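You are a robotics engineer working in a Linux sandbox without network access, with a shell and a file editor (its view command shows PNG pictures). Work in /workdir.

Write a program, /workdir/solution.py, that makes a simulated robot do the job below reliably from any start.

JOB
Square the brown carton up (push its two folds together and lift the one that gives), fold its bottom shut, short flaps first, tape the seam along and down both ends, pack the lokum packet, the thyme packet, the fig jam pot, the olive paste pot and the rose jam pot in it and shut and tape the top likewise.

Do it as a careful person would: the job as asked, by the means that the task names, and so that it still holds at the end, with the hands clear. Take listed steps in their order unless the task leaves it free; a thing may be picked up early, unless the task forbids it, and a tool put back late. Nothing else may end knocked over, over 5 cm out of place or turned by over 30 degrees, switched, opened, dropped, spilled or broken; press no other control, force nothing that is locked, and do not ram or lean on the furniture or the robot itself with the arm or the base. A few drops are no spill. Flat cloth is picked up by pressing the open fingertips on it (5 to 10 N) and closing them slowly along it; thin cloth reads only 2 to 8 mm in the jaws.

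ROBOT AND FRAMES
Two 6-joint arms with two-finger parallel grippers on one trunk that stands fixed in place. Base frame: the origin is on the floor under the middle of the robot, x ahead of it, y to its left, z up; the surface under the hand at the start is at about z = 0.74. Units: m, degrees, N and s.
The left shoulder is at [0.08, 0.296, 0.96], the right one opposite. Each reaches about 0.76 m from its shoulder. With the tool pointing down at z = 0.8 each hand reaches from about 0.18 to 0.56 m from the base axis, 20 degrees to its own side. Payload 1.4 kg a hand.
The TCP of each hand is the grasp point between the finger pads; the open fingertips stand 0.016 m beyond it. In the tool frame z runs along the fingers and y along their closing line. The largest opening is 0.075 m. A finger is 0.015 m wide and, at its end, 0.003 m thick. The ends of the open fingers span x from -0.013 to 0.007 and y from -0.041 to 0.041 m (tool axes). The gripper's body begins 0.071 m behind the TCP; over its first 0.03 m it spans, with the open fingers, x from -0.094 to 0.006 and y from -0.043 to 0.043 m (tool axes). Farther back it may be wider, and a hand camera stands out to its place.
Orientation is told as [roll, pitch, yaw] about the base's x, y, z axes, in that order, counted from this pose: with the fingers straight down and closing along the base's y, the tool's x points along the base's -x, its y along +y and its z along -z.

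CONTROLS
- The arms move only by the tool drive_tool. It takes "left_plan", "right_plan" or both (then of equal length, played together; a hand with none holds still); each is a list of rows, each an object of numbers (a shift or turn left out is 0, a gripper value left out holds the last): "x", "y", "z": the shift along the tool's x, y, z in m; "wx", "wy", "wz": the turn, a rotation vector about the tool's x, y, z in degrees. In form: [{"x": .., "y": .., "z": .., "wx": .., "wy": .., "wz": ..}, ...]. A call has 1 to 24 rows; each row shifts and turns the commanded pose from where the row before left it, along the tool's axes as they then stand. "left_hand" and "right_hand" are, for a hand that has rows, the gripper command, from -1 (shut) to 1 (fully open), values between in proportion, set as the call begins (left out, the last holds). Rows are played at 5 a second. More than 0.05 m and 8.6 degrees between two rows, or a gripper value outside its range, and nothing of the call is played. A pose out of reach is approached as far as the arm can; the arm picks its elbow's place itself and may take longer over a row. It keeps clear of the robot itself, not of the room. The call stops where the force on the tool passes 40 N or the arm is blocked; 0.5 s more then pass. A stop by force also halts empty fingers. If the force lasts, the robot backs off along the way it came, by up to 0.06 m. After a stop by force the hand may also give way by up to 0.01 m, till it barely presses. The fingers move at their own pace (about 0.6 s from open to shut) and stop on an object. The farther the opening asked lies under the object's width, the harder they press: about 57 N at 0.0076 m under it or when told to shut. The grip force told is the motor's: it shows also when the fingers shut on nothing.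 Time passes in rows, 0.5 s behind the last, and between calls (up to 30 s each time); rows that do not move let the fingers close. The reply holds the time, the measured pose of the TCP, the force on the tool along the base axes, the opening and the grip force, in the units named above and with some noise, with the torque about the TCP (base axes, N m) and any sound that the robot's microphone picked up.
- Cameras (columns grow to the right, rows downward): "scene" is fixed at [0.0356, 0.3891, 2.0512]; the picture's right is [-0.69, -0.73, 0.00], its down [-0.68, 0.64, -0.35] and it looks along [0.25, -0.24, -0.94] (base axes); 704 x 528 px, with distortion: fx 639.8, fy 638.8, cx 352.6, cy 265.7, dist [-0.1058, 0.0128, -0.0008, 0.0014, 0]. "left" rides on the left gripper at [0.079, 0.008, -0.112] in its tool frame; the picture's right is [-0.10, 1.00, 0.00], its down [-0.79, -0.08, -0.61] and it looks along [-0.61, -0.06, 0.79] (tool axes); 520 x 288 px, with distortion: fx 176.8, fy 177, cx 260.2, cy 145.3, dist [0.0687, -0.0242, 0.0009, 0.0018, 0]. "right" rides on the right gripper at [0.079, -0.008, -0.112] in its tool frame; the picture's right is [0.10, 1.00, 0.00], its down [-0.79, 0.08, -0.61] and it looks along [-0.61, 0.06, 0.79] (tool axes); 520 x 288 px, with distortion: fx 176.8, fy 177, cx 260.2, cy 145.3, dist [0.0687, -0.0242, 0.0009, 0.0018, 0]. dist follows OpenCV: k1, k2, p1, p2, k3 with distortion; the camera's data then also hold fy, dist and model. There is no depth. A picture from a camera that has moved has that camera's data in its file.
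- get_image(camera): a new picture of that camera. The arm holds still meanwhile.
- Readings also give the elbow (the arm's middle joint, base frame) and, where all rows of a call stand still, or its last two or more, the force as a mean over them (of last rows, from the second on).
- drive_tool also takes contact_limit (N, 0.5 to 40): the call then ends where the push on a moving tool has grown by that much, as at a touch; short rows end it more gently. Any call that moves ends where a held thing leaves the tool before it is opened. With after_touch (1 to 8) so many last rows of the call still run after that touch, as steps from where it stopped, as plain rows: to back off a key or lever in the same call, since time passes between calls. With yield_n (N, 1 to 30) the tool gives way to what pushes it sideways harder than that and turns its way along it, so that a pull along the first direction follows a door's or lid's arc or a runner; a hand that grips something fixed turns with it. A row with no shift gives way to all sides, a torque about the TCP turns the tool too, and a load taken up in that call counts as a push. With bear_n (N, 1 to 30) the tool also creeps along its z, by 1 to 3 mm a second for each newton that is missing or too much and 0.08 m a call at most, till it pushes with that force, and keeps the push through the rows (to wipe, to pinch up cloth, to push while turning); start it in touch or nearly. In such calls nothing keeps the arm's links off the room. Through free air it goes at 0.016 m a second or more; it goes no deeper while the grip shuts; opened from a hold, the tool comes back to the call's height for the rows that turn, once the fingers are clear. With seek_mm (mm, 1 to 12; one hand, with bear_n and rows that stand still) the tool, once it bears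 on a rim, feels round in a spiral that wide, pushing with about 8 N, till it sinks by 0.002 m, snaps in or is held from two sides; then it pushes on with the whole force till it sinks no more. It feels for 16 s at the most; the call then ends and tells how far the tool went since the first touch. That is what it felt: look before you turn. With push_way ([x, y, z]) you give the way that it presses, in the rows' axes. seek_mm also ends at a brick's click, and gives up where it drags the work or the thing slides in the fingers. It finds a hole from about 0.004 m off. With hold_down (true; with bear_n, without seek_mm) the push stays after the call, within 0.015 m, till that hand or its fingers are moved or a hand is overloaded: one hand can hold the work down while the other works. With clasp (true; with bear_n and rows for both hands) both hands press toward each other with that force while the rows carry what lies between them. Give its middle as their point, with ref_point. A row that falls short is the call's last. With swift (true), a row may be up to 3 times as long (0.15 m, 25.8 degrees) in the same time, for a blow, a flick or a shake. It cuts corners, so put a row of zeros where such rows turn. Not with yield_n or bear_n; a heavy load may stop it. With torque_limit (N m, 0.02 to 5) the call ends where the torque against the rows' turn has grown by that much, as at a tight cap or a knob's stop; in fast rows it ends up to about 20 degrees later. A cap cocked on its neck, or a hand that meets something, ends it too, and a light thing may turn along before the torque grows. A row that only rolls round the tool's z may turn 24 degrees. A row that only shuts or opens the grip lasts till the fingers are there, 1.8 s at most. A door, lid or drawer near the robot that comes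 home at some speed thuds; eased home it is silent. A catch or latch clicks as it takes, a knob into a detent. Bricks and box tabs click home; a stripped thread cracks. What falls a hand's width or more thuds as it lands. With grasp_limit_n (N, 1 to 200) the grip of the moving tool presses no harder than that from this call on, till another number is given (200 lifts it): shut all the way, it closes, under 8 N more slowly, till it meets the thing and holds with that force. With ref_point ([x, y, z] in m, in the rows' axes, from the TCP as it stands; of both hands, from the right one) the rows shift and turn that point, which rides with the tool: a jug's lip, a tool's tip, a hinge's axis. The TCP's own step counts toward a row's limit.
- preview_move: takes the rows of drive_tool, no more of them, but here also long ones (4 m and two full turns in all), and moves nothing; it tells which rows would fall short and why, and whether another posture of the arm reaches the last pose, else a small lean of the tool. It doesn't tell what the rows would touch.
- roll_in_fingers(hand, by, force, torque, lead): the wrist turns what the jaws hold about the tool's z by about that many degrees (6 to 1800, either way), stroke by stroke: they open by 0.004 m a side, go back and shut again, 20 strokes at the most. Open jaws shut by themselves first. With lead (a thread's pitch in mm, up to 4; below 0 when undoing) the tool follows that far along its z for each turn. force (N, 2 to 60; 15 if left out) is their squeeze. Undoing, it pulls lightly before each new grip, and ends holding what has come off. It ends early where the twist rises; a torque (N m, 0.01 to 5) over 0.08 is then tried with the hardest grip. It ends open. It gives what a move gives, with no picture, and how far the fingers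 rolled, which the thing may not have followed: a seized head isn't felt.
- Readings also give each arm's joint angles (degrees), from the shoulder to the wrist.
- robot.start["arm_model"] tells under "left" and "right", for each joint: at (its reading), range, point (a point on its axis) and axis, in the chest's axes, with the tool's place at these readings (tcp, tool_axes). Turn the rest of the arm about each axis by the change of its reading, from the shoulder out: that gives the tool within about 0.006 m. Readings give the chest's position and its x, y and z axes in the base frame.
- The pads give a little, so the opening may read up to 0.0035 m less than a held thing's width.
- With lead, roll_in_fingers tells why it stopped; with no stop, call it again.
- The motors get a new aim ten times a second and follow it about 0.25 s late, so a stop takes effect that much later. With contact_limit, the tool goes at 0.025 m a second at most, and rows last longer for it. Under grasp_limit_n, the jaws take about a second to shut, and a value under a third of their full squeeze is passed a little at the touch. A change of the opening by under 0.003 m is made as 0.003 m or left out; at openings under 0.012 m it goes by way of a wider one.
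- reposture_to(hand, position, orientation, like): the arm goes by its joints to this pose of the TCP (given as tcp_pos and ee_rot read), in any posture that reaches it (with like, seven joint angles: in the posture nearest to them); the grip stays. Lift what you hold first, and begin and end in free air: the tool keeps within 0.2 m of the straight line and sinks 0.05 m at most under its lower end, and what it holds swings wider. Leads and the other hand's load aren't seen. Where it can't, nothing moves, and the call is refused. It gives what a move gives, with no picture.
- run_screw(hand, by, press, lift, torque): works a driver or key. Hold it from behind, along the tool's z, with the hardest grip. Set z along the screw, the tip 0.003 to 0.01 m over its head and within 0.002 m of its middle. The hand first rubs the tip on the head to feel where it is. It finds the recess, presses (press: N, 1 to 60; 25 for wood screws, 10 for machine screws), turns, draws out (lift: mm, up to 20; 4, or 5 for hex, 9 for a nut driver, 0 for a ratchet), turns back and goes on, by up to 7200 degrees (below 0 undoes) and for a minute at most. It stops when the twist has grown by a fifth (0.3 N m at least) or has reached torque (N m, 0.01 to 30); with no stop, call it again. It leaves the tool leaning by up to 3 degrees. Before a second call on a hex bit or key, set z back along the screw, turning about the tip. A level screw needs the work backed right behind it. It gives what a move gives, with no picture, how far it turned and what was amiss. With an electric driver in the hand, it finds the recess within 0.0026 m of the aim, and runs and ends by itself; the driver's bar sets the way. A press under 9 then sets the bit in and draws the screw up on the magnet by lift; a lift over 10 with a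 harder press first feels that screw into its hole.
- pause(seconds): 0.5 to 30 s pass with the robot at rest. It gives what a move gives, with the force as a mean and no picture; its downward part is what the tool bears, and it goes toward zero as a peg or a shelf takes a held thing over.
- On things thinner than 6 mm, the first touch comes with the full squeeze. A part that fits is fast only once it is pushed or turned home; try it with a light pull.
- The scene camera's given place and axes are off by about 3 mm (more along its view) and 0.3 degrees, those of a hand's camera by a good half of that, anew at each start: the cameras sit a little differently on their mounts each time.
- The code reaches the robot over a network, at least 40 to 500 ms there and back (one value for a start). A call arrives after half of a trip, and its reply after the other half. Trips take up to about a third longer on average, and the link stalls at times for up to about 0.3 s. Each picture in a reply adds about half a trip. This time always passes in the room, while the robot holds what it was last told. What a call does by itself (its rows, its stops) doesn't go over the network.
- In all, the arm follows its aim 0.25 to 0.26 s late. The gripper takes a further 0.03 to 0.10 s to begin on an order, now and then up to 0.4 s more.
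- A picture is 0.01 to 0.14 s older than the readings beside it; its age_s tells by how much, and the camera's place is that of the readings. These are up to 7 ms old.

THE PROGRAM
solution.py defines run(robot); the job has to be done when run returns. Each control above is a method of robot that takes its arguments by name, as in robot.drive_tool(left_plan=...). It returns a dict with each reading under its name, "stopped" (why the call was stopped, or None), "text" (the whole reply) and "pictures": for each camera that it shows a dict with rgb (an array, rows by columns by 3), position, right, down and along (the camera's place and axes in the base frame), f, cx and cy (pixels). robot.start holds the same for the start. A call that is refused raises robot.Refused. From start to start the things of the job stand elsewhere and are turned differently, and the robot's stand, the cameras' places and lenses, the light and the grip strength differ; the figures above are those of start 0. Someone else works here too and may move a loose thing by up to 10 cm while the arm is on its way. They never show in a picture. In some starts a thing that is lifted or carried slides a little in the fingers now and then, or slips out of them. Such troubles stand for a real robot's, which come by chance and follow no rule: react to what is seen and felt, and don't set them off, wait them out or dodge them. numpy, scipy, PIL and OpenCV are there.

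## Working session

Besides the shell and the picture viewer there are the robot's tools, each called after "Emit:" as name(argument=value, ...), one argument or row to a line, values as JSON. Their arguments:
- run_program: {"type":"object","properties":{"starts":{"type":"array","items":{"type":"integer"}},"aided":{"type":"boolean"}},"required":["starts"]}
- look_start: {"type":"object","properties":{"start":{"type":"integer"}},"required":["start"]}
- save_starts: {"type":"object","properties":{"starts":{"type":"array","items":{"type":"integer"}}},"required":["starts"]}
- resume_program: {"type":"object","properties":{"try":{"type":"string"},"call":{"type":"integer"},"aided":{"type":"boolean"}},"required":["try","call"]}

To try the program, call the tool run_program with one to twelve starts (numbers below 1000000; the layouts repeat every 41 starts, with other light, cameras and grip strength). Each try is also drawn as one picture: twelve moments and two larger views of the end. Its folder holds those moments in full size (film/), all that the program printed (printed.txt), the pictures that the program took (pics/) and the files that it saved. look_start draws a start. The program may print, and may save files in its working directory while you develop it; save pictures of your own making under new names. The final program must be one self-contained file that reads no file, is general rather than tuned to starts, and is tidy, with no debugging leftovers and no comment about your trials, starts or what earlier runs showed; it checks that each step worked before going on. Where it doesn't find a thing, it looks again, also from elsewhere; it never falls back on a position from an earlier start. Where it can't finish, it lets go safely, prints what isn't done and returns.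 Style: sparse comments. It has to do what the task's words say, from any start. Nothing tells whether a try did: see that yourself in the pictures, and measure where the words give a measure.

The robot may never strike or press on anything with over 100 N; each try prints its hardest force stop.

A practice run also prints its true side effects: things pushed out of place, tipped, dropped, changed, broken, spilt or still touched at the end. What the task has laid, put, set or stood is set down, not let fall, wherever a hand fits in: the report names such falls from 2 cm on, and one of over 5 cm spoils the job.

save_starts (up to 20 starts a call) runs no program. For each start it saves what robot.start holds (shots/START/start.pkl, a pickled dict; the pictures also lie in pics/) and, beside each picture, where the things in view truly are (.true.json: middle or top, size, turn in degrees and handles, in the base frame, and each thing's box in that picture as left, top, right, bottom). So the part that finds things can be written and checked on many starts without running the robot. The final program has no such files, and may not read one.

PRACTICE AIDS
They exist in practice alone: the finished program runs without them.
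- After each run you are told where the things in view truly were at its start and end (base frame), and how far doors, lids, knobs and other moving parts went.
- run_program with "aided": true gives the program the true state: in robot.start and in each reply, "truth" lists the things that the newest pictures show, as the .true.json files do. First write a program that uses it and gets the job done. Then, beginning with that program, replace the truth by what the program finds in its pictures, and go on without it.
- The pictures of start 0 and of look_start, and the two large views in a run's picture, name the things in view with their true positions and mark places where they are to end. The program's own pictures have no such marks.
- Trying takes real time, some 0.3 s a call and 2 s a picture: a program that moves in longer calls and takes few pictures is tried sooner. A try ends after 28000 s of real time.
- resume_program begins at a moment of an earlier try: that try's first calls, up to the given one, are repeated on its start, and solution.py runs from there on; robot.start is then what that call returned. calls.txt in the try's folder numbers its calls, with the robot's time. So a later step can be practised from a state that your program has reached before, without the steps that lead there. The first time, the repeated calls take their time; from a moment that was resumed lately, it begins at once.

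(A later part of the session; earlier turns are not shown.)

```bash
cd /workdir; cat work.py table.py
```

```text
from room import *

# ---------------------------------------------------------------- moving about and looking round

NOTHING = np.zeros((0, 4))


def pose_of(aim):
    return aim.pose if isinstance(aim, Aim) else aim


def across(v, way):
    return v - way * (way @ v) / (way @ way + 1e-9)


def lookouts(hand, mount):
    """Postures to look from, with their cameras' places and axes."""
    rng, found = np.random.default_rng(1), []
    while len(found) < 2500:
        R = leaning(rng.uniform(-180, 180), rng.uniform(0, 75)) @ rz(rng.uniform(-180, 180))
        pose = Pose(rng.uniform((0.2, -0.2, 0.8), (0.62, 0.65, 1.1)) * V(1, SIDE[hand], 1), R)
        q, room = solve(hand, pose)
        if room > 12 and q[2] > 45:
            found.append((q, (pose @ mount).p, (pose @ mount).R))
    return [np.array(column) for column in zip(*found)]


def in_sight(places, frames, points):
    """The share of the points that each hand camera shows past its own fingers."""
    x, y, z = np.einsum('cpi,cij->jcp', points - places[:, None], frames)
    return ((z > 0.08) & (abs(x) < 1.25 * z) & (y > -0.72 * z) & (y < np.where(abs(x) < 0.55 * z, -0.1, 0.65) * z)).mean(1)


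class Worker:
    def __init__(self, robot):
        self.robot, self.rig = robot, Rig(robot)
        self.arms, self.left, self.right = self.rig.arms, self.rig.left, self.rig.right
        self.eyes = Eyes(self.rig)
        self.lookouts = {hand: lookouts(hand, self.eyes.mounts[hand]) for hand in SIDE}
        self.held = {hand: NOTHING for hand in SIDE}
        self.things = {'table': [TOP], 'unknown': [(Pose((0.6, 0, TABLE)), V(0.46, 0.9, 0.07)), (Pose((0.83, -0.15, TABLE)), V(0.3, 0.5, 0.3))]}
        self.places, self.carton, self.bias, self.led = {}, None, dict.fromkeys(SIDE, 0), {}

    def move(self, hand, *aims, **options):
        self.bias[hand] = 0
        self.led.pop(hand, None)
        return self.rig.move(**{hand: list(aims)}, **options)

    def space(self, hand=None, skip=(), more=(), passing=()):
        """What the hand has to keep clear of, the other arm on its way included; without a hand, the room alone."""
        boxes = [*TRUNK, *more] + [box for name, boxes in self.things.items() if name not in skip for box in boxes]
        boxes += [(on_table(*place), BULK[name]) for name, place in self.places.items() if name not in skip]
        if self.carton and 'carton' not in skip:
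            boxes += self.carton.plates()
        others = [np.vstack([self.balls(other, pose_of(aim)) for aim in [self.arms[other].aim, *passing]])
                  for other in SIDE if hand not in (other, None)]
        return Space(boxes, *others)

    def balls(self, hand, pose, width=None):
        arm = self.arms[hand]
        return arm_balls(arm, arm.solve(pose), np.vstack([hand_balls(arm.width if width is None else width), self.held[hand]]))

    def margin(self, hand, aims, width, space):
        """The least of the degrees to the joints' limits and the millimetres to the room, fingertips aside."""
        arm, poses = self.arms[hand], [pose_of(aim) for aim in aims]
        room = min(arm.room(pose) for pose in poses)
        if room < 0:
            return room - 100
        return min(room, min(1000 * np.delete(space.clearance(self.balls(hand, pose, width)), FINGERTIPS).min() + 4 for pose in poses))

    def choose(self, hand, options, aims, width=0, space=None, cost=lambda option: 0, ample=14):
        """The option whose aims the arm reaches best, or None."""
        space, best = space or self.space(skip=['carton']), (-np.inf, None, None)
        for option in sorted(options, key=cost):
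            if ample - cost(option) <= best[0]:
                break
            margin = self.margin(hand, aims(option), width, space)
            best = max(best, (min(margin, ample) - cost(option), margin, option), key=lambda entry: entry[0])
        return best[2] if best[1] >= 0 else None

    def travel(self, hand, goal, width=None, skip=(), margin=0.02):
        arm = self.arms[hand]
        balls = np.vstack([hand_balls(max(arm.width, width or 0)), self.held[hand]])
        grip = {} if width is None else {hand: width}
        for _ in range(3):
            if arm.astray:
                self.rig.anchor(hand)
            way = find_way(arm, arm.solve(arm.aim.pose), arm.solve(pose_of(goal)), self.space(hand, skip), balls, margin)
            if self.move(hand, *map(arm.forward, way), joints=True, speed=0.22, spin=40, grip=grip):
                return
        raise Trouble(f'the {hand} arm is stopped on its way')

    def approach(self, hand, options, aims, width, look, **how):
        """Goes to the first aim of the best option and looks; anew if the thing has been moved meanwhile."""
        for _ in range(4):
            option = self.choose(hand, options, aims, width, **how)
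            if option is None:
                raise Trouble(f'the {hand} hand cannot get there')
            start = pose_of(aims(option)[0])
            self.travel(hand, start, width)
            look()
            if start.gap(pose_of(aims(option)[0]))[0] < 0.02:
                return option
        raise Trouble('the thing does not stay in its place')

    def reach(self, hand, pose, within=0.0015, speed=0.06):
        """Gets the fingertips to a pose in free air exactly."""
        self.move(hand, pose, speed=speed, wait=1)
        for _ in range(3):
            if np.linalg.norm(self.arms[hand].tip - pose @ TIP) > within:
                self.rig.settle(hand)

    def follow(self, speed=0.04, drag=0, **ways):
        """Takes the hands through their aims against a drag, and takes out the error across each aim's force."""
        for aims in zip(*ways.values()):
            aims, sent = dict(zip(ways, aims)), {}
            for hand, aim in aims.items():
                step = across(aim.pose @ aim.at - self.led.get(hand, self.arms[hand].aim.pose) @ aim.at, aim.force)
                sent[hand] = Aim(aim.pose + self.bias[hand], aim.force + drag * step / max(np.linalg.norm(step), 0.005), aim.at)
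            self.rig.move(**sent, speed=speed, spin=25)
            for hand, aim in aims.items():
                miss = across(aim.pose @ aim.at - self.arms[hand].pose @ aim.at, aim.force)
                self.led[hand], self.bias[hand] = aim.pose, np.clip(self.bias[hand] + 0.6 * miss, -0.015, 0.015)

    def sweep(self, pushes, angles, force, most, braces={}):
        """Takes each hand through its aims push(angle, force), adding the force that it lacks to keep up. A brace holds the carton in place."""
        def capped(f):
            return f * min(1, most / (np.linalg.norm(f) + 1e-9))

        extra = dict.fromkeys(SIDE, 0)
        for angle in angles:
            aims = {hand: push(angle, force(angle)) for hand, push in pushes.items()}
            for _ in range(3):
                added = {hand: capped(aim.force + extra[hand]) - aim.force for hand, aim in aims.items()}
                counter = -sum(aim.force for aim in aims.values()) * V(0.5, 0.5, 0)
                added.update({hand: capped(counter + extra[hand]) for hand in braces})
                every = {**aims, **braces}
                self.rig.move(**{hand: Aim(aim.pose, aim.force + added[hand]) for hand, aim in every.items()}, speed=0.07)
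                extra = {hand: added[hand] + 0.8 * self.arms[hand].lack() for hand in aims}
                extra.update({hand: added[hand] - counter + 0.8 * self.arms[hand].lack(V(1, 1, 0)) * V(1, 1, 0) for hand in braces})
                self.note('sweep', angle, every)
                lag = sum(np.linalg.norm((aim.pose @ TIP - self.arms[hand].tip) * V(1, 1, hand in aims)) for hand, aim in every.items())
                if lag < 0.007 * len(every):
                    break
            if lag > 0.012 + 0.006 * len(every):
                return False
        return True

    @lru_cache(1)
    def slide_way(self, start, goal, half, skip):
        """Places to slide a thing through, clear of the others."""
        space = self.space(skip=('table', 'carton', *skip))
        outline = box_balls(Pose((0, 0, 0.01)), V(*half[:2], 0.001), 0.012)
        start, goal = V(*start), V(*goal[:2], start[2] + wrap(goal[2] - start[2]))
        ways = []
        for dx, dy, share in product((0, -0.03, 0.03, -0.06, 0.06), (0, -0.03, 0.03, -0.06, 0.06), (0.5, 0.15, 0.85)):
            middle = start + (goal - start) * V(0.5, 0.5, share) + V(dx, dy, 0)
            way = np.vstack([np.linspace(start, middle, 4), np.linspace(middle, goal, 4)[1:]])
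            gaps = [space.clearance(placed(on_table(*place), outline)).min() for place in way]
            ways.append((np.minimum(gaps, 0.01).sum() - 0.05 * np.hypot(dx, dy) - 0.002 * abs(share - 0.5), way))
        return max(ways, key=lambda entry: entry[0])[1]

    def watch(self, hand, points, distance=0.33, berth=0.06, unlike=None):
        """Takes the hand to where its camera shows the points and the arm doesn't hide them from above."""
        arm, space = self.arms[hand], self.space(hand)
        joints, places, frames = self.lookouts[hand]
        ways = points.mean(0) - places
        score = (in_sight(places, frames, points) - 3 * abs(np.linalg.norm(ways, axis=1) - distance) + 0.4 * np.minimum(-ways[:, 2] / distance, 0.7)
                 - 0.002 * np.abs(joints - arm.joints).max(1) + 1.5 * np.minimum(SIDE[hand] * -ways[:, 1], 0.1))
        if unlike is not None:
            score += 3 * np.minimum(np.linalg.norm(places - unlike, axis=1), 0.2)
        rays = points - self.eyes.scene.p
        rays /= np.linalg.norm(rays, axis=1, keepdims=True)
        best = (-np.inf, None)
        for k in np.argsort(-score):
            if score[k] < best[0]:
                break
            balls = arm_balls(arm, joints[k], hand_balls(0))
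            if space.clearance(balls).min() > berth:
                hidden = np.linalg.norm(np.cross((balls[:, :3] - self.eyes.scene.p)[:, None], rays), axis=2) < balls[:, 3:] + 0.01
                best = max(best, (score[k] - hidden.any(0).mean(), k))
        self.travel(hand, arm.forward(joints[best[1]]), 0)

    def views(self, *cameras):
        return [self.eyes.view(camera) for camera in cameras or ('scene', 'left', 'right')]

    def park(self, hand):
        self.travel(hand, Pose((0.24, 0.55 * SIDE[hand], 1.0), leaning(55 * SIDE[hand], 15)), 0 if not len(self.held[hand]) else None, margin=0.03)

    def tour(self, hand, marks, count=12):
        """Views of the marks from postures as unlike as can be."""
        arm, space = self.arms[hand], self.space(hand)
        joints, places, frames = self.lookouts[hand]
        share = [in_sight(places, frames, points) for points in marks]
        good = np.argsort(np.maximum(np.linalg.norm(places - marks[0].mean(0), axis=1), 0.55) - np.minimum(share[0], 0.5), kind='stable')[:400]
        good = [k for k in good if space.clearance(arm_balls(arm, joints[k], hand_balls(0))).min() > 0.05]
        chosen, apart = [], np.full(len(good), 200.0)
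        for _ in range(count):
            chosen.append(good[np.argmax(apart * (1 + share[0][good] + share[1][good]))])
            apart = np.minimum(apart, np.linalg.norm((joints[good] - joints[chosen[-1]]) * V(1, 1, 1, 1, 1, 0.6), axis=1))
        views = []
        while chosen:
            chosen.sort(key=lambda k: -np.abs(joints[k] - arm.joints).max())
            self.travel(hand, arm.forward(joints[chosen.pop()]), 0, margin=0.035)
            views += self.views(hand)
        self.park(hand)
        return views

    def survey(self):
        """Finds the arms' errors. Gives the views that this took."""
        for hand in SIDE:
            self.park(hand)
        views = self.views()
        self.eyes.learn_wood(views)
        leaflet = find_leaflet(views[:1], find_front(views[:1]))
        if leaflet is not None:
            self.things['unknown'][1:] = leaflet_boxes(leaflet)
        board = on_table(*(V(0.66, -0.15, 0) if leaflet is None else leaflet))
        marks = [board @ np.array([[x, y, 1.8 * x] for x in (0.02, 0.11) for y in (-0.15, 0, 0.15)]),
                 board @ np.array([[x, y, 0] for x in (-0.3, -0.12) for y in (-0.15, 0.15)])]
        for hand in SIDE:
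            views += self.tour(hand, marks)
        self.eyes.learn_wood(views)
        matches = match_features(views)
        self.eyes.calibrate(views, matches, (0.1, 0.07, 0.05, 0.03, 0.02, 0.015, 0.01, 0.007))
        self.eyes.calibrate(views, matches, (0.012, 0.009, 0.006, 0.005, 0.004, 0.004), find_flat(views))
        for arm in self.arms.values():
            arm.rebase()
        return views

    def seek(self, what, hand, finder, middle, views=None):
        """What the finder makes of the views; where that is nothing, of wider ones from other places."""
        views = views or self.views('scene', hand)
        for radius in (0.1, 0.14, 0.18, None):
            found = finder(views)
            if found is not None:
                return found
            if radius is None or len(self.held[hand]):
                raise Trouble(f'the {what} is not to be seen')
            self.watch(hand, ring(V(*middle[:2], TABLE), radius, 0.03), 0.25 + radius, unlike=self.eyes.place(hand, self.arms[hand].joints).p)
            views = self.views('scene', hand)

    def locate(self, name, hand, views=None, middle=None, radius=0.14):
        middle = self.places[name] if middle is None else middle
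        self.places[name] = self.seek(name, hand, lambda views: find_thing(views, name, near(middle, radius)), middle, views)

    def see(self, *cameras, loose=()):
        """Finds the carton anew. The angles named as loose may be far from what was expected."""
        self.carton = fit_carton(self.views(*cameras), self.carton, loose)
from work import *

# ---------------------------------------------------------------- setting the table in order

ROLLER = V(0.142, -0.057, 0)
GUN_BALLS = np.array([[x, -0.023, 0, 0.019] for x in np.linspace(-0.14, -0.02, 6)]
                     + [[0.037 + 0.03 * cosd(a), 0.003 + 0.03 * sind(a), 0, 0.034] for a in range(0, 360, 60)]
                     + [[0.13, -0.047, -0.012, 0.022], [0.13, -0.047, 0.012, 0.022], [0.1, -0.04, 0, 0.03]])
HOLD = V(-0.003, 0, 0.006)
FLAT, FLAT_SPOTS = (0.122, 0.172), list(product((0, -0.04, 0.04), (0, -0.05, 0.05)))


def gun_grip(along, lean, flip):
    """The tool in the gun's axes; with a flip of 1 its camera faces the roller."""
    return tip_at(V(along, -0.023, -0.018), axes(V(sind(lean), 0, -cosd(lean)), x=flip * X))


TAPING_GRIP = gun_grip(-0.045, 15, 1)


def back(pose, by):
    return pose @ Pose((0, 0, -by))


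def carried(place, start, goal):
    """Where a place gets to on a thing that goes from start to goal."""
    return place_of(on_table(*goal) @ on_table(*start).inv() @ on_table(*place))


def good_grips(name, place):
    """The ways to take a good, as azimuth and lean."""
    azimuths = range(-180, 180, 15) if GOODS[name][2] else (place[2], place[2] + 180)
    radial = heading(place[:2] - V(0.06, 0.3))
    return [(azimuth, lean) for azimuth in azimuths if abs(wrap(azimuth - radial)) < 112 for lean in range(0, 36, 5)]


def good_grip(name, place, azimuth, lean):
    """Packets are taken beyond their middle, so that the hand stays clear of the carton's near wall."""
    _, half, is_round = GOODS[name]
    point = standing_good(name, place).p + (half[2] - 0.011) * Z + 0.018 * (not is_round) * rz(azimuth)[:, 0]
    return tip_at(point, leaning(azimuth, lean), HOLD)


class Tidier(Worker):
    def look_round(self):
        views = self.survey()
        self.front = find_front(views)
        leaflet = self.seek('leaflet', 'right', lambda views: find_leaflet(views, self.front), V(self.front + 0.42, -0.15), views)
        self.things['unknown'][1:], self.things['leaflet'] = [], leaflet_boxes(leaflet)
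        self.rear = leaflet[0] + (leaflet[1] + 0.08) * np.tan(np.radians(leaflet[2]))
        self.carton = flat_carton(self.seek('carton', 'right', find_flat, V(self.front + 0.2, -0.2), views))
        self.locate('tape gun', 'right', views, V(self.front + 0.25, -0.55), 0.27)
        self.locate('lokum packet', 'left', views, V(self.front + 0.28, 0.2), 0.36)
        self.watch('left', ring(V(*self.places['lokum packet'][:2], TABLE), 0.15, 0.03), 0.36)
        close = self.views('scene', 'left')
        self.locate('tray', 'left', views + close, self.places['lokum packet'], 0.12)
        for name in GOODS:
            self.locate(name, 'left', close, self.places['tray'], 0.13)
        self.homes = dict(self.places)
        self.ground = chart(views + close, 'wood', 0)
        for place, half in [(self.carton.place, V(0.12, 0.17)), *((place, BULK[name]) for name, place in self.places.items())]:
            self.ground[(abs(on_table(*place).inv() @ GRID)[..., :2] < half[:2] + 0.012).all(-1)] = 1
        del self.things['unknown']
        self.plan_spots()

    def plan_spots(self):
        self.flat_spot = V(np.clip(self.rear - 0.132, 0.412, max(0.44, self.front + 0.155)), -0.09, 0)
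        self.fold_spot = V(max(self.front + 0.09, 0.41), -0.12, 0)
        x = np.clip(self.rear - 0.13, 0.41, 0.422)
        self.tape_spots = {'open': V(x, -0.08, 56), 'sealed': V(x, -0.08, 46)}
        x = np.clip(self.front + 0.105, 0.37, 0.43)
        y = 0.3 - np.sqrt(0.467 ** 2 - (x - 0.06) ** 2)
        self.pack_spot = V(x, y, heading(V(x - 0.06, y - 0.3)) + 90)

    def spots(self, name, turns, skip, around=0.24):
        """Places for a thing on the bare table, clear of the others and of the work on the carton; the nearest first."""
        here, half = self.places[name], BULK[name]
        work = [(on_table(*self.flat_spot), V(0.135, 0.19, 0.1)), (on_table(*self.tape_spots['sealed']), V(0.09, 0.16, 0.1)),
                (on_table(*self.pack_spot), V(0.085, 0.115, 0.1))]
        others, work = self.space(skip=('table', name, *skip)), Space(work)
        footprint = box_balls(Pose((0, 0, 0.01)), V(*half[:2], 0.001), 0.012)
        shifts = np.arange(-around, around + 0.01, 0.02)
        for shift in sorted(product(shifts, shifts, turns), key=lambda d: np.hypot(d[0], d[1]) + 0.0006 * abs(d[2])):
            balls = placed(on_table(*here + shift), footprint)
            if lookup(self.ground, (balls[None, :, 1::-1] - GRID[0, 0, 1::-1]) / CELL).clip(-0.5, 0.5).mean() > 0.36:
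                if work.clearance(balls).min() > -0.004 and others.clearance(balls).min() > 0.002:
                    yield here + shift

    def slide(self, hand, name, goal, grips, grip, width, least, along=()):
        """Pinches a loose thing and slides it to a place, with the things along that stand on it."""
        def aims(option):
            way = self.slide_way(tuple(self.places[name]), tuple(goal), tuple(BULK[name]), (name, *along))
            poses = [on_table(*place) @ grip(*option) for place in way]
            return [poses[0] + 0.06 * Z, *poses, poses[-1] + 0.06 * Z]

        def look():
            before = self.places[name]
            self.locate(name, hand)
            if name == 'tray':
                self.places[name][2] = before[2] + wrap(self.places[name][2] - before[2], 180)
            for other in along:
                self.places[other] = carried(self.places[other], before, self.places[name])

        for attempt in range(5):
            miss = self.places[name] - goal
            if np.hypot(*miss[:2]) < 0.018 and abs(wrap(miss[2])) < 7:
                return
            if attempt == 4:
                raise Trouble(f'the {name} does not get to its place')
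            way = aims(self.approach(hand, grips(), aims, width, look, space=self.space(hand, (name, *along)), cost=lambda option: 0.1 * abs(option[1])))
            self.reach(hand, way[1] + 0.02 * Z)
            self.reach(hand, way[1], speed=0.04)
            start = self.places[name]
            if self.rig.jaws(hand, 0, 40) > least:
                self.follow(0.08, **{hand: [Aim(pose, 0.5 * Z) for pose in way[2:-1] + way[-2:-1]]})
                self.move(hand, way[-2] + self.bias[hand] / 2)
                for other in (name, *along):
                    self.places[other] = carried(self.places[other], start, goal)
            self.rig.jaws(hand, width)
            self.move(hand, self.arms[hand].aim.pose + 0.06 * Z, speed=0.1)
            look()

    def slide_gun(self, goal):
        grips = list(product((-0.05, -0.08, -0.11), (10, 25, 35, 45), (-1, 1)))
        self.slide('right', 'tape gun', goal, lambda: grips, lambda *way: Pose(0.029 * Z) @ gun_grip(*way), 0.06, 0.015)

    def slide_tray(self, goal):
        def grip(wall, lean, along, flip):
            return Pose(R=rz(wall)) @ tip_at(V(TRAY[wall % 180 // 90] - 0.002, along, 0.006), rx(lean) @ rz(90 * flip) @ DOWN)

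        def grips():
            frame, goods = on_table(*self.places['tray']), Space([TOP] + [(on_table(*self.places[name]), BULK[name]) for name in inside])
            ways = [(wall, lean, along * (TRAY[1 - wall % 180 // 90] - 0.025), flip) for wall in range(0, 360, 90)
                    for lean in range(-45, 46, 15) for along in (0, -0.5, 0.5, -1, 1) for flip in (1, -1)]
            return [way for way in ways if np.delete(goods.clearance(placed(frame @ grip(*way), hand_balls(0.024))), FINGERTIPS).min() > -0.003
                    and all(np.linalg.norm((frame @ grip(*way)).p[:2] - self.places[name][:2]) > 0.045 for name in inside)]

        inside = [name for name in GOODS if name in self.places]
        self.slide('left', 'tray', goal, grips, grip, 0.024, 0.0008, inside)

    def clear_tray(self):
        """Brings the goods within reach and the tray out of the way."""
        def in_reach(place, most):
            goods = {name: carried(self.places[name], self.places['tray'], place) for name in GOODS}
            return all(any(self.left.room(good_grip(name, at, *way)) > 8 for way in good_grips(name, at) if way[1] == most - 10 * (not GOODS[name][2]))
                       for name, at in goods.items())

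        for place in self.spots('tray', range(-90, 91, 15), GOODS):
            if in_reach(place, 30):
                return self.slide_tray(place)
        raise Trouble('there is no room for the tray')

    def drag(self, goal, height, spots, half):
        """Drags the carton along, without turning it, with the open fingertips pressed on it."""
        def aims(option):
            x, y, roll, lean = option
            way = self.slide_way(tuple(self.carton.place), (*goal[:2], self.carton.place[2]), half, ())
            poses = [on_table(*place) @ tip_at(V(x, y, height), leaning(roll, lean)) for place in way]
            return [poses[0] + 0.07 * Z, *poses, poses[-1] + 0.05 * Z]

        options = [(*spot, roll, lean) for spot in spots for roll in range(0, 360, 30) for lean in (0, 15, 30)]
        for attempt in range(6):
            if np.hypot(*(self.carton.place - goal)[:2]) < 0.012 + 0.003 * attempt:
                return
            way = aims(self.approach('right', options, aims, 0.075, lambda: self.see('scene', 'right'),
                                     cost=lambda option: 100 * np.hypot(*option[:2]) + 0.15 * option[3]))
            self.move('right', way[1] + 0.012 * Z, speed=0.1)
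            self.move('right', way[1], Aim(way[1], -8 * Z), speed=0.04, wait=1)
            touch = self.right.tip
            self.follow(0.07, 2.5, right=[Aim(pose, -8 * Z) for pose in way[2:-1] + way[-2:-1]])
            self.carton = self.carton.but(self.carton.place + (self.right.tip - touch) * V(1, 1, 0))
            self.move('right', Aim(self.right.pose, -4 * Z), self.right.pose + 0.07 * Z, speed=0.1)
            self.see('scene', 'right')
        raise Trouble('the carton does not get to its place')

    def spin_flat(self, goal):
        """Slides and turns the flat carton under the fingertips of both hands."""
        def aims(hand, option):
            way = self.slide_way(tuple(self.carton.place), tuple(goal), FLAT, ())
            point = rz(-way[:, 2].mean()) @ V(0, 0.095 * SIDE[hand], 0.009)
            poses = [tip_at(on_table(*place) @ point, leaning(*option)) for place in way]
            return [poses[0] + 0.06 * Z, *poses, poses[-1] + 0.05 * Z]

        chosen = {}
        self.park('right')
        for hand in SIDE:
            options = list(product(-SIDE[hand] * np.arange(10, 91, 20), (10, 20, 30, 40)))
            space = self.space(hand, ['carton'], passing=aims('left', chosen['left']) if chosen else ())
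            chosen[hand] = self.approach(hand, options, partial(aims, hand), 0, lambda: self.see('scene', hand), space=space,
                                         cost=lambda option: 0.2 * option[1] - 0.03 * abs(option[0]) + 3)
        ways = {hand: aims(hand, option) for hand, option in chosen.items()}
        self.rig.move(**{hand: way[1] + 0.012 * Z for hand, way in ways.items()}, speed=0.1)
        self.rig.move(**{hand: [way[1], Aim(way[1], -6 * Z)] for hand, way in ways.items()}, speed=0.04, wait=1)
        self.follow(0.07, 2.5, **{hand: [Aim(pose, -6 * Z) for pose in way[2:-1] + way[-2:-1]] for hand, way in ways.items()})
        self.rig.move(**{hand: [Aim(arm.pose, -3 * Z), arm.pose + 0.06 * Z] for hand, arm in self.arms.items()}, speed=0.1)
        self.carton = self.carton.but(goal)
        self.see()

    def place_flat(self):
        """Brings the flat carton to its spot; one that lies askew is turned where there is room for that."""
        def worth(shift):
            gaps = [space.clearance(placed(on_table(*(self.flat_spot + shift)[:2], yaw), outline)).min() for yaw in np.linspace(yaws, 0, 7)]
            return min(*gaps, 0.008) - 0.1 * np.linalg.norm(shift)

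        space, outline = self.space(skip=('table', 'carton')), box_balls(Pose((0, 0, 0.01)), V(*FLAT, 0.001), 0.012)
        for _ in range(8):
            yaws = wrap(self.carton.place[2])
            spot = self.flat_spot + max((V(x, y, 0) for x in np.arange(0, -0.11, -0.02) for y in (0, -0.02, -0.04)), key=worth)
            if abs(yaws) < 7:
                self.park('left')
                return self.drag(self.flat_spot, 0.008, FLAT_SPOTS, FLAT)
            if np.hypot(*(self.carton.place - spot)[:2]) > 0.04:
                self.park('left')
                self.drag(spot, 0.008, FLAT_SPOTS, FLAT)
            self.spin_flat(V(*spot[:2], self.carton.place[2] - 50 * np.sign(yaws)) if abs(yaws) > 60 else self.flat_spot + V(0, 0, self.carton.place[2] - yaws))
        raise Trouble('the flat carton does not turn')
```

```bash
cd /workdir; sed -n 1,270p steps.py
```

```text
from table import *

# ---------------------------------------------------------------- the job

def finger_at(point, R, width):
    """The pose that has the end of the lower finger at the point."""
    return tip_at(point, R, V(-0.001, -np.sign(R[2, 1]) * (width / 2 + 0.002), 0.016))


def flap_push(hinge, tool, angle, force=0, gap=0, radius=0.058, along=0, way=1):
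    """The fingertips on a flap, to fold it in (way 1) or out (way -1). One that leans out is first pushed level."""
    face = hinge @ Pose(ry(angle) @ V(0, 0, FLAP), ry(max(angle, 0) if way > 0 else angle))
    return Aim(tip_at(face @ V(-CARD / 2 - way * (0.0065 + gap), along, radius - FLAP), tool), way * force * face.R[:, 0])


def flap_grip(carton, along, lean, flip, angle=-3):
    """The tool pinching the front flap."""
    flap = carton.hinge('front') @ Pose(R=ry(angle))
    return flap @ tip_at(V(-CARD / 2, along, FLAP - 0.025), rx(lean) @ rz(90 * flip) @ DOWN)


def gun_at(frame, y, z, lean, tilt=0):
    """The gun with its roller over the seam, its handle leaning the way it goes."""
    R = ry(tilt) @ -np.column_stack([V(0, sind(lean), cosd(lean)), V(0, cosd(lean), -sind(lean)), X])
    return frame @ Pose(V(0, y, z) - R @ ROLLER, R)


SIDE_GRIPS = {'left': (0.05, -45, -1), 'right': (-0.05, 40, 1)}
SHORT = {'left': 'near', 'right': 'far'}
# Across and along the carton, and the hand's lean.
SLOTS = {'thyme packet': (0.029, 0.054, 3), 'lokum packet': (-0.029, 0.051, 3), 'fig jam pot': (0, -0.02, 15),
         'rose jam pot': (0.03, -0.064, 30), 'olive paste pot': (-0.03, -0.064, 30)}


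class Job(Tidier):
    ledge = 0.0045

    def pin(self):
        """Pins the edge of the flat carton's lower layer, which stands out a little. False if the finger missed it."""
        def at(x, z):
            return finger_at(self.carton.frame @ V(x, 0.068, z), self.carton.frame.R @ axes(V(sind(32), 0, -cosd(32)), x=Y), 0.002)

        def height():
            return (self.left.pose @ at(0, 0).inv() @ (self.carton.frame @ V(0, 0.068, 0)))[2] - TABLE

        self.approach('left', [0], lambda _: [at(-0.135, 0.045)], 0, self.see)
        self.reach('left', at(-0.14, 0.015))
        self.move('left', at(-0.138, 0), Aim(at(-0.138, 0), -10 * Z), speed=0.03, wait=1)
        table = height()
        z = table + 0.005
        self.move('left', Aim(at(-0.138, 0), -Z), at(-0.136, z), at(-0.123, z), speed=0.03, wait=1)
        hs = [height() - table]
        while height() < table + self.ledge and z < table + 0.016:
            z += 0.0012
            self.move('left', at(-0.122, z), wait=1)
            hs.append(height() - table)
        self.move('left', at(-0.114, z), speed=0.03, wait=1)
        hs.append(height() - table)
        self.move('left', Aim(at(-0.114, z - 0.003), 2 * self.carton.frame.R[:, 0] - 10 * Z), speed=0.03, wait=1)
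        layers = round((height() - table) / CARD)
        self.note('pin', table, *hs, height() - table)
        self.ledge -= 0.0013 * np.sign(layers - 1)
        return layers == 1

    def open_flat(self):
        """Lifts the far fold while the lower layer is pinned, and bends the walls well past square."""
        def under(y, z):
            return finger_at(frame @ V(-0.105, y, z), frame.R @ rz(np.interp(y, (-0.12, 0), (0, 15))) @ axes(Y - Z, x=-X), 0.075)

        def lift(angle, force):
            normal = V(0, sind(angle), cosd(angle))
            return Aim(under(*(V(0, -0.03, 0.0035) + 0.123 * V(0, -cosd(angle), sind(angle)) - 0.005 * normal)[1:]), force * frame.R @ normal)

        frame = self.carton.frame
        self.travel('right', under(-0.2, 0.06), 0.075)
        if pinned := self.pin():
            frame = self.carton.frame
            self.move('right', under(-0.2, 0.06), under(-0.195, 0.014), speed=0.08)
            self.move('right', Aim(under(-0.19, 0), -Z), Aim(under(-0.158, 0), frame.R[:, 1] - 0.5 * Z), speed=0.03, wait=1)
            self.move('right', *[lift(angle, 2) for angle in (8, 17, 30)], speed=0.03)
            self.move('right', *[lift(angle, 2.5) for angle in range(45, 121, 15)], speed=0.06, wait=8)
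            self.move('right', lift(100, 1), lift(80, 1), lift(60, 0), lift(40, 0), lift(40, 0).pose + frame.R @ V(-0.02, -0.05, 0.05), speed=0.07)
            self.carton = self.carton.but(angle=55, keep='front')
        pose = self.left.aim.pose
        self.move('left', pose, pose + frame.R @ V(-0.02, 0, 0.015), pose + frame.R @ V(-0.05, 0.04, 0.1), speed=0.1)
        self.see(loose=['angle'] if pinned else [])

    def stand_up(self):
        """Hooks the upper flap of the lying carton, pinches it and stands the carton up by it."""
        def at(frame, point, pitch, width=0):
            R = ry(pitch) @ axes(V(cosd(3), sind(3), 0), y=-Z)
            return frame @ tip_at(point + 0.026 * ry(pitch)[:, 0], R, V(-0.003, width / 2, 0.016))

        def hook(raised, width=0, shift=(0, 0, 0)):
            edge = self.carton.hinge('back') @ V(-CARD / 2, 0, FLAP)
            point = tall * X + ry(raised) @ V(-tall, 0, edge[2] - TABLE)
            return at(on_table(*edge[:2], self.carton.place[2]), point + shift, 25, width)

        tall = WALL + 2 * FLAP
        goal = on_table(self.fold_spot[0] + 0.025, self.fold_spot[1], 0)
        self.approach('right', [0], lambda _: [hook(0, 0.05, (-0.05, 0, -0.008))], 0.05, self.see)
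        self.reach('right', hook(0, 0.05, (-0.05, 0, -0.008)))
        self.move('right', hook(0, 0.05, (0, 0, -0.008)), speed=0.06)
        self.move('right', hook(3, 0.022), hook(12, 0.022), speed=0.07, grip={'right': 0.022})
        self.move('right', hook(20), speed=0.07, grip={'right': 0}, wait=1, grasp_limit_n=200)
        if self.right.width < 0.001:
            return False
        start, end = hook(20), at(goal, tall * Z, 84)
        self.move('right', *[start.toward(end, t) + (0.008 + 0.03 * sind(180 * t) + 0.012 * (t < 1)) * Z for t in (0.25, 0.5, 0.75, 1)], wait=1)
        self.move('right', Aim(end, -1.0 * Z), speed=0.04, wait=1)
        held = self.right.width > 0.001
        self.move('right', end + 0.002 * Z, wait=1, grip={'right': 0.012})
        self.rig.jaws('right', 0.045)
        self.move('right', end + V(-0.015, 0, 0.045), end + V(-0.04, -0.15, 0.04))
        upright = Carton('open', [*place_of(goal), self.carton.angle, 0, 0, 0, 0])
        self.carton = upright.but(upright.place + (goal.p + 0.018 * X - upright.hinge('back').p) * V(1, 1, 0))
        self.see()
        return held

    def square_up(self):
        self.place_flat()
        for _ in range(6):
            if self.carton.angle < 40:
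                self.open_flat()
        if self.carton.angle < 40:
            raise Trouble('the flat carton does not open')
        self.park('left')
        if not self.stand_up():
            raise Trouble('the carton does not stand up')

    def flap_aims(self, goal, grip):
        poses = [flap_grip(self.carton.but(place), *grip) for place in (self.carton.place, self.carton.place if goal is None else goal)]
        return [back(poses[0], 0.025) + 0.03 * Z, *poses, back(poses[1], 0.025) + 0.03 * Z]

    def take_flap(self, hand, grips, goal=None):
        """Pinches the front flap, in a way that reaches the goal too."""
        aims = partial(self.flap_aims, goal)
        for _ in range(3):
            grip = self.approach(hand, grips, aims, 0.04, self.see, cost=lambda grip: 0.1 * abs(grip[1]) + 100 * abs(grip[0]))
            self.move(hand, *aims(grip)[:2], speed=0.08)
            if self.rig.jaws(hand, 0, 40) > 0.001:
                self.move(hand, Aim(aims(grip)[1], -1.5 * Z))
                return grip
            self.leave_flap(hand)
        raise Trouble('the front flap is not to be taken')

    def leave_flap(self, hand):
        pose = self.arms[hand].aim.pose
        self.move(hand, pose)
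        self.rig.jaws(hand, 0.035)
        self.move(hand, back(pose, 0.025) + 0.03 * Z, speed=0.1)

    def lead(self, hand, grip, goal):
        """Slides the carton to a place by the flap that the hand holds."""
        way = [self.carton.but(place) for place in np.linspace(self.carton.place, goal, 4)]
        self.follow(0.09, **{hand: [Aim(flap_grip(carton, *grip), -1.5 * Z) for carton in way[1:] + way[-1:]]})
        self.carton = way[-1]

    def shift(self, goal):
        """Slides the standing carton to a place, with as many grips as the turn takes."""
        grips = list(product((-0.04, 0, 0.04), range(-40, 41, 10), (1, -1)))
        for attempt in range(5):
            miss = goal - self.carton.place
            if np.hypot(*miss[:2]) < 0.01 + 0.003 * attempt and abs(miss[2]) < 3 + attempt:
                return
            for share in (1, 0.7, 0.5, 0.3):
                stage = self.carton.place + share * miss
                grip = self.choose('right', grips, partial(self.flap_aims, stage), 0.04)
                if grip and self.margin('right', self.flap_aims(stage, grip), 0.04, self.space(skip=['carton'])) > 5:
                    break
            self.lead('right', self.take_flap('right', grips, stage), stage)
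            self.leave_flap('right')
            self.see('scene', 'right')
        raise Trouble('the carton does not get to its place')

    def fold_short(self, hand):
        """Pushes a short flap in with both open fingers, which squares the walls too, and creases it."""
        def push(angle, force=0, gap=0):
            hinge = square.hinge(wall)
            lean, spin = np.interp(angle, (0, 120, 150), ((45, 34, 27), (32, 25, 24))[hand == 'right']), (3, 8)[hand == 'right']
            tool = turn(SIDE[hand] * spin * hinge.R @ ry(angle)[:, 0]) @ hinge.R @ leaning(0, lean)
            return flap_push(hinge, tool, angle, force, gap, along=-SIDE[hand] * np.interp(angle, (30, 75), (0.012, 0.003)))

        wall = SHORT[hand]
        for _ in range(3):
            square, start = self.carton.but(angle=90, keep='front'), max(0, self.carton.flaps[wall] - 10)
            gap = 0.025 + 0.1 * max(0, cosd(self.carton.angle) / sind(self.carton.angle)) * (hand == 'right')
            self.travel(hand, push(start, 0, gap), 0.075)
            self.move(hand, push(start, 0, gap - 0.02), push(start, 2), *[push(angle, 4.5) for angle in range(15, 121, 15) if angle > start], speed=0.06)
            self.sweep({hand: push}, (130, 138, 144, 144), lambda _: 5, 7.5)
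            self.note('crease', wall)
            self.robot.pause(seconds=15)
            self.move(hand, *map(push, (120, 100, 80)), push(50, 0, 0.02), push(50, 0, 0.02).pose + 0.03 * SIDE[hand] * square.frame.R[:, 1] + 0.04 * Z, speed=0.1)
            self.carton = square.but(**{wall: 88})
            self.see(loose=['angle', wall])
            if self.carton.flaps[wall] > 78:
                return
        raise Trouble(f'the {wall} short flap does not stay folded')

    def bend_back_flap(self):
        """Folds the back flap half way by its corner, pressing down so that the carton stays."""
        def at(angle, force=0, out=0):
            flap = self.carton.hinge('back') @ Pose(R=ry(angle))
            return Aim(back(flap @ tip_at(V(-CARD / 2, -0.076, 0.052), rx(63) @ rz(90) @ DOWN), out), -force * Z)

        for _ in range(3):
            self.approach('left', [0], lambda _: [at(self.carton.flaps['back'], out=0.045)], 0.035, lambda: self.see('scene', 'left'))
            start = self.carton.flaps['back']
            self.move('left', at(start, out=0.045), at(start), speed=0.07, wait=1)
            if held := self.rig.jaws('left', 0, 200) > 0.001:
                self.move('left', at(start, 7), *[at(angle, 7) for angle in (15, 28, 40, 52) if angle > start], speed=0.06, spin=25, wait=4)
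                self.note('crease', 'half')
                start = 28
                self.move('left', at(40, 4), at(start))
            self.rig.jaws('left', 0.03)
            self.move('left', at(start, out=0.05), speed=0.08)
            if held:
                self.carton = self.carton.but(back=start)
                return
        raise Trouble('the back flap is not to be taken')

    def fold_longs(self):
        """The right hand holds both short flaps down till the back flap lies on them, and then folds the front flap."""
        def push(wall, angle, force=0, gap=0):
            tool, along, first = (leaning(10, 37), -0.012, 0) if wall == 'front' else (leaning(-145, 55) @ rz(-70), -0.005, 25)
            return flap_push(self.carton.hinge(wall), self.carton.frame.R @ tool, angle, force, gap, np.interp(angle, (first, 88), (0.062, 0.049)), along)

        def hold(up, force=0, aside=0):
            return Aim(self.carton.frame @ tip_at(V(-0.043 - 0.1 * max(up, 0), -aside, self.carton.rim + up), leaning(0, 14)), -force * Z)

        rear, front = partial(push, 'back'), partial(push, 'front')
        angles = (6, 14, 24, 36, 50, 65, 78, 88, 88)
        self.approach('right', [0], lambda _: [hold(0.085, aside=0.008)], 0.075, lambda: self.see('scene', 'right'))
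        self.reach('right', hold(0.04, aside=0.008).pose, speed=0.08)
        self.move('right', hold(0.012, 1), hold(-0.009, 3.5), speed=0.05)
        self.carton = self.carton.but(far=96, near=96)
        self.bend_back_flap()
        self.approach('left', [0], lambda _: [rear(22, 0, 0.02)], 0, lambda: self.see('scene', 'left', loose=['back']))
        self.move('left', rear(22, 0, 0.02), rear(24), speed=0.05)
        folded = self.sweep({'left': rear}, angles[3:], lambda angle: np.interp(angle, (25, 55, 90), (0, 4, 6.5)), 10, {'right': hold(-0.009, 3.5)})
        self.note('crease', 'back')
        self.move('left', rear(89, 10 * folded))
        self.move('right', hold(0), hold(0.085), speed=0.1)
        if folded:
            self.carton = self.carton.but(back=89, far=90, near=90)
            self.approach('right', [0], lambda _: [front(-4, 0, 0.025)], 0, self.see)
            self.move('right', front(-4, 0, 0.025), front(-4), speed=0.05)
            folded = self.sweep({'right': front}, angles, lambda angle: np.interp(angle, (0, 20, 90), (0, 4, 6.5)), 10, {'left': self.left.aim})
            self.note('crease', 'front')
            self.robot.pause(seconds=6)
            self.rig.move(**{hand: [push(75), push(50), push(35), push(30, 0, 0.03)] for hand, push in (('left', rear), ('right', front))}, speed=0.08)
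        self.carton = self.carton.but(front=52, back=52)
        self.see(loose=['front', 'back'])
        if min(self.carton.flaps.values()) < 35:
            raise Trouble('the long flaps do not fold')

    def fold_bottom_shorts(self):
        grip = self.take_flap('left', [SIDE_GRIPS['left']])
        self.lead('left', grip, self.carton.place + self.fold_spot - self.carton.but(angle=90, keep='front').place)
        self.see()
        self.fold_short('right')
        self.take_flap('right', [SIDE_GRIPS['right']])
        self.leave_flap('left')
        self.fold_short('left')
        self.leave_flap('right')

    def shut(self):
        self.park('left')
        self.shift(self.tape_spots[self.carton.stance])
        self.fold_longs()
```

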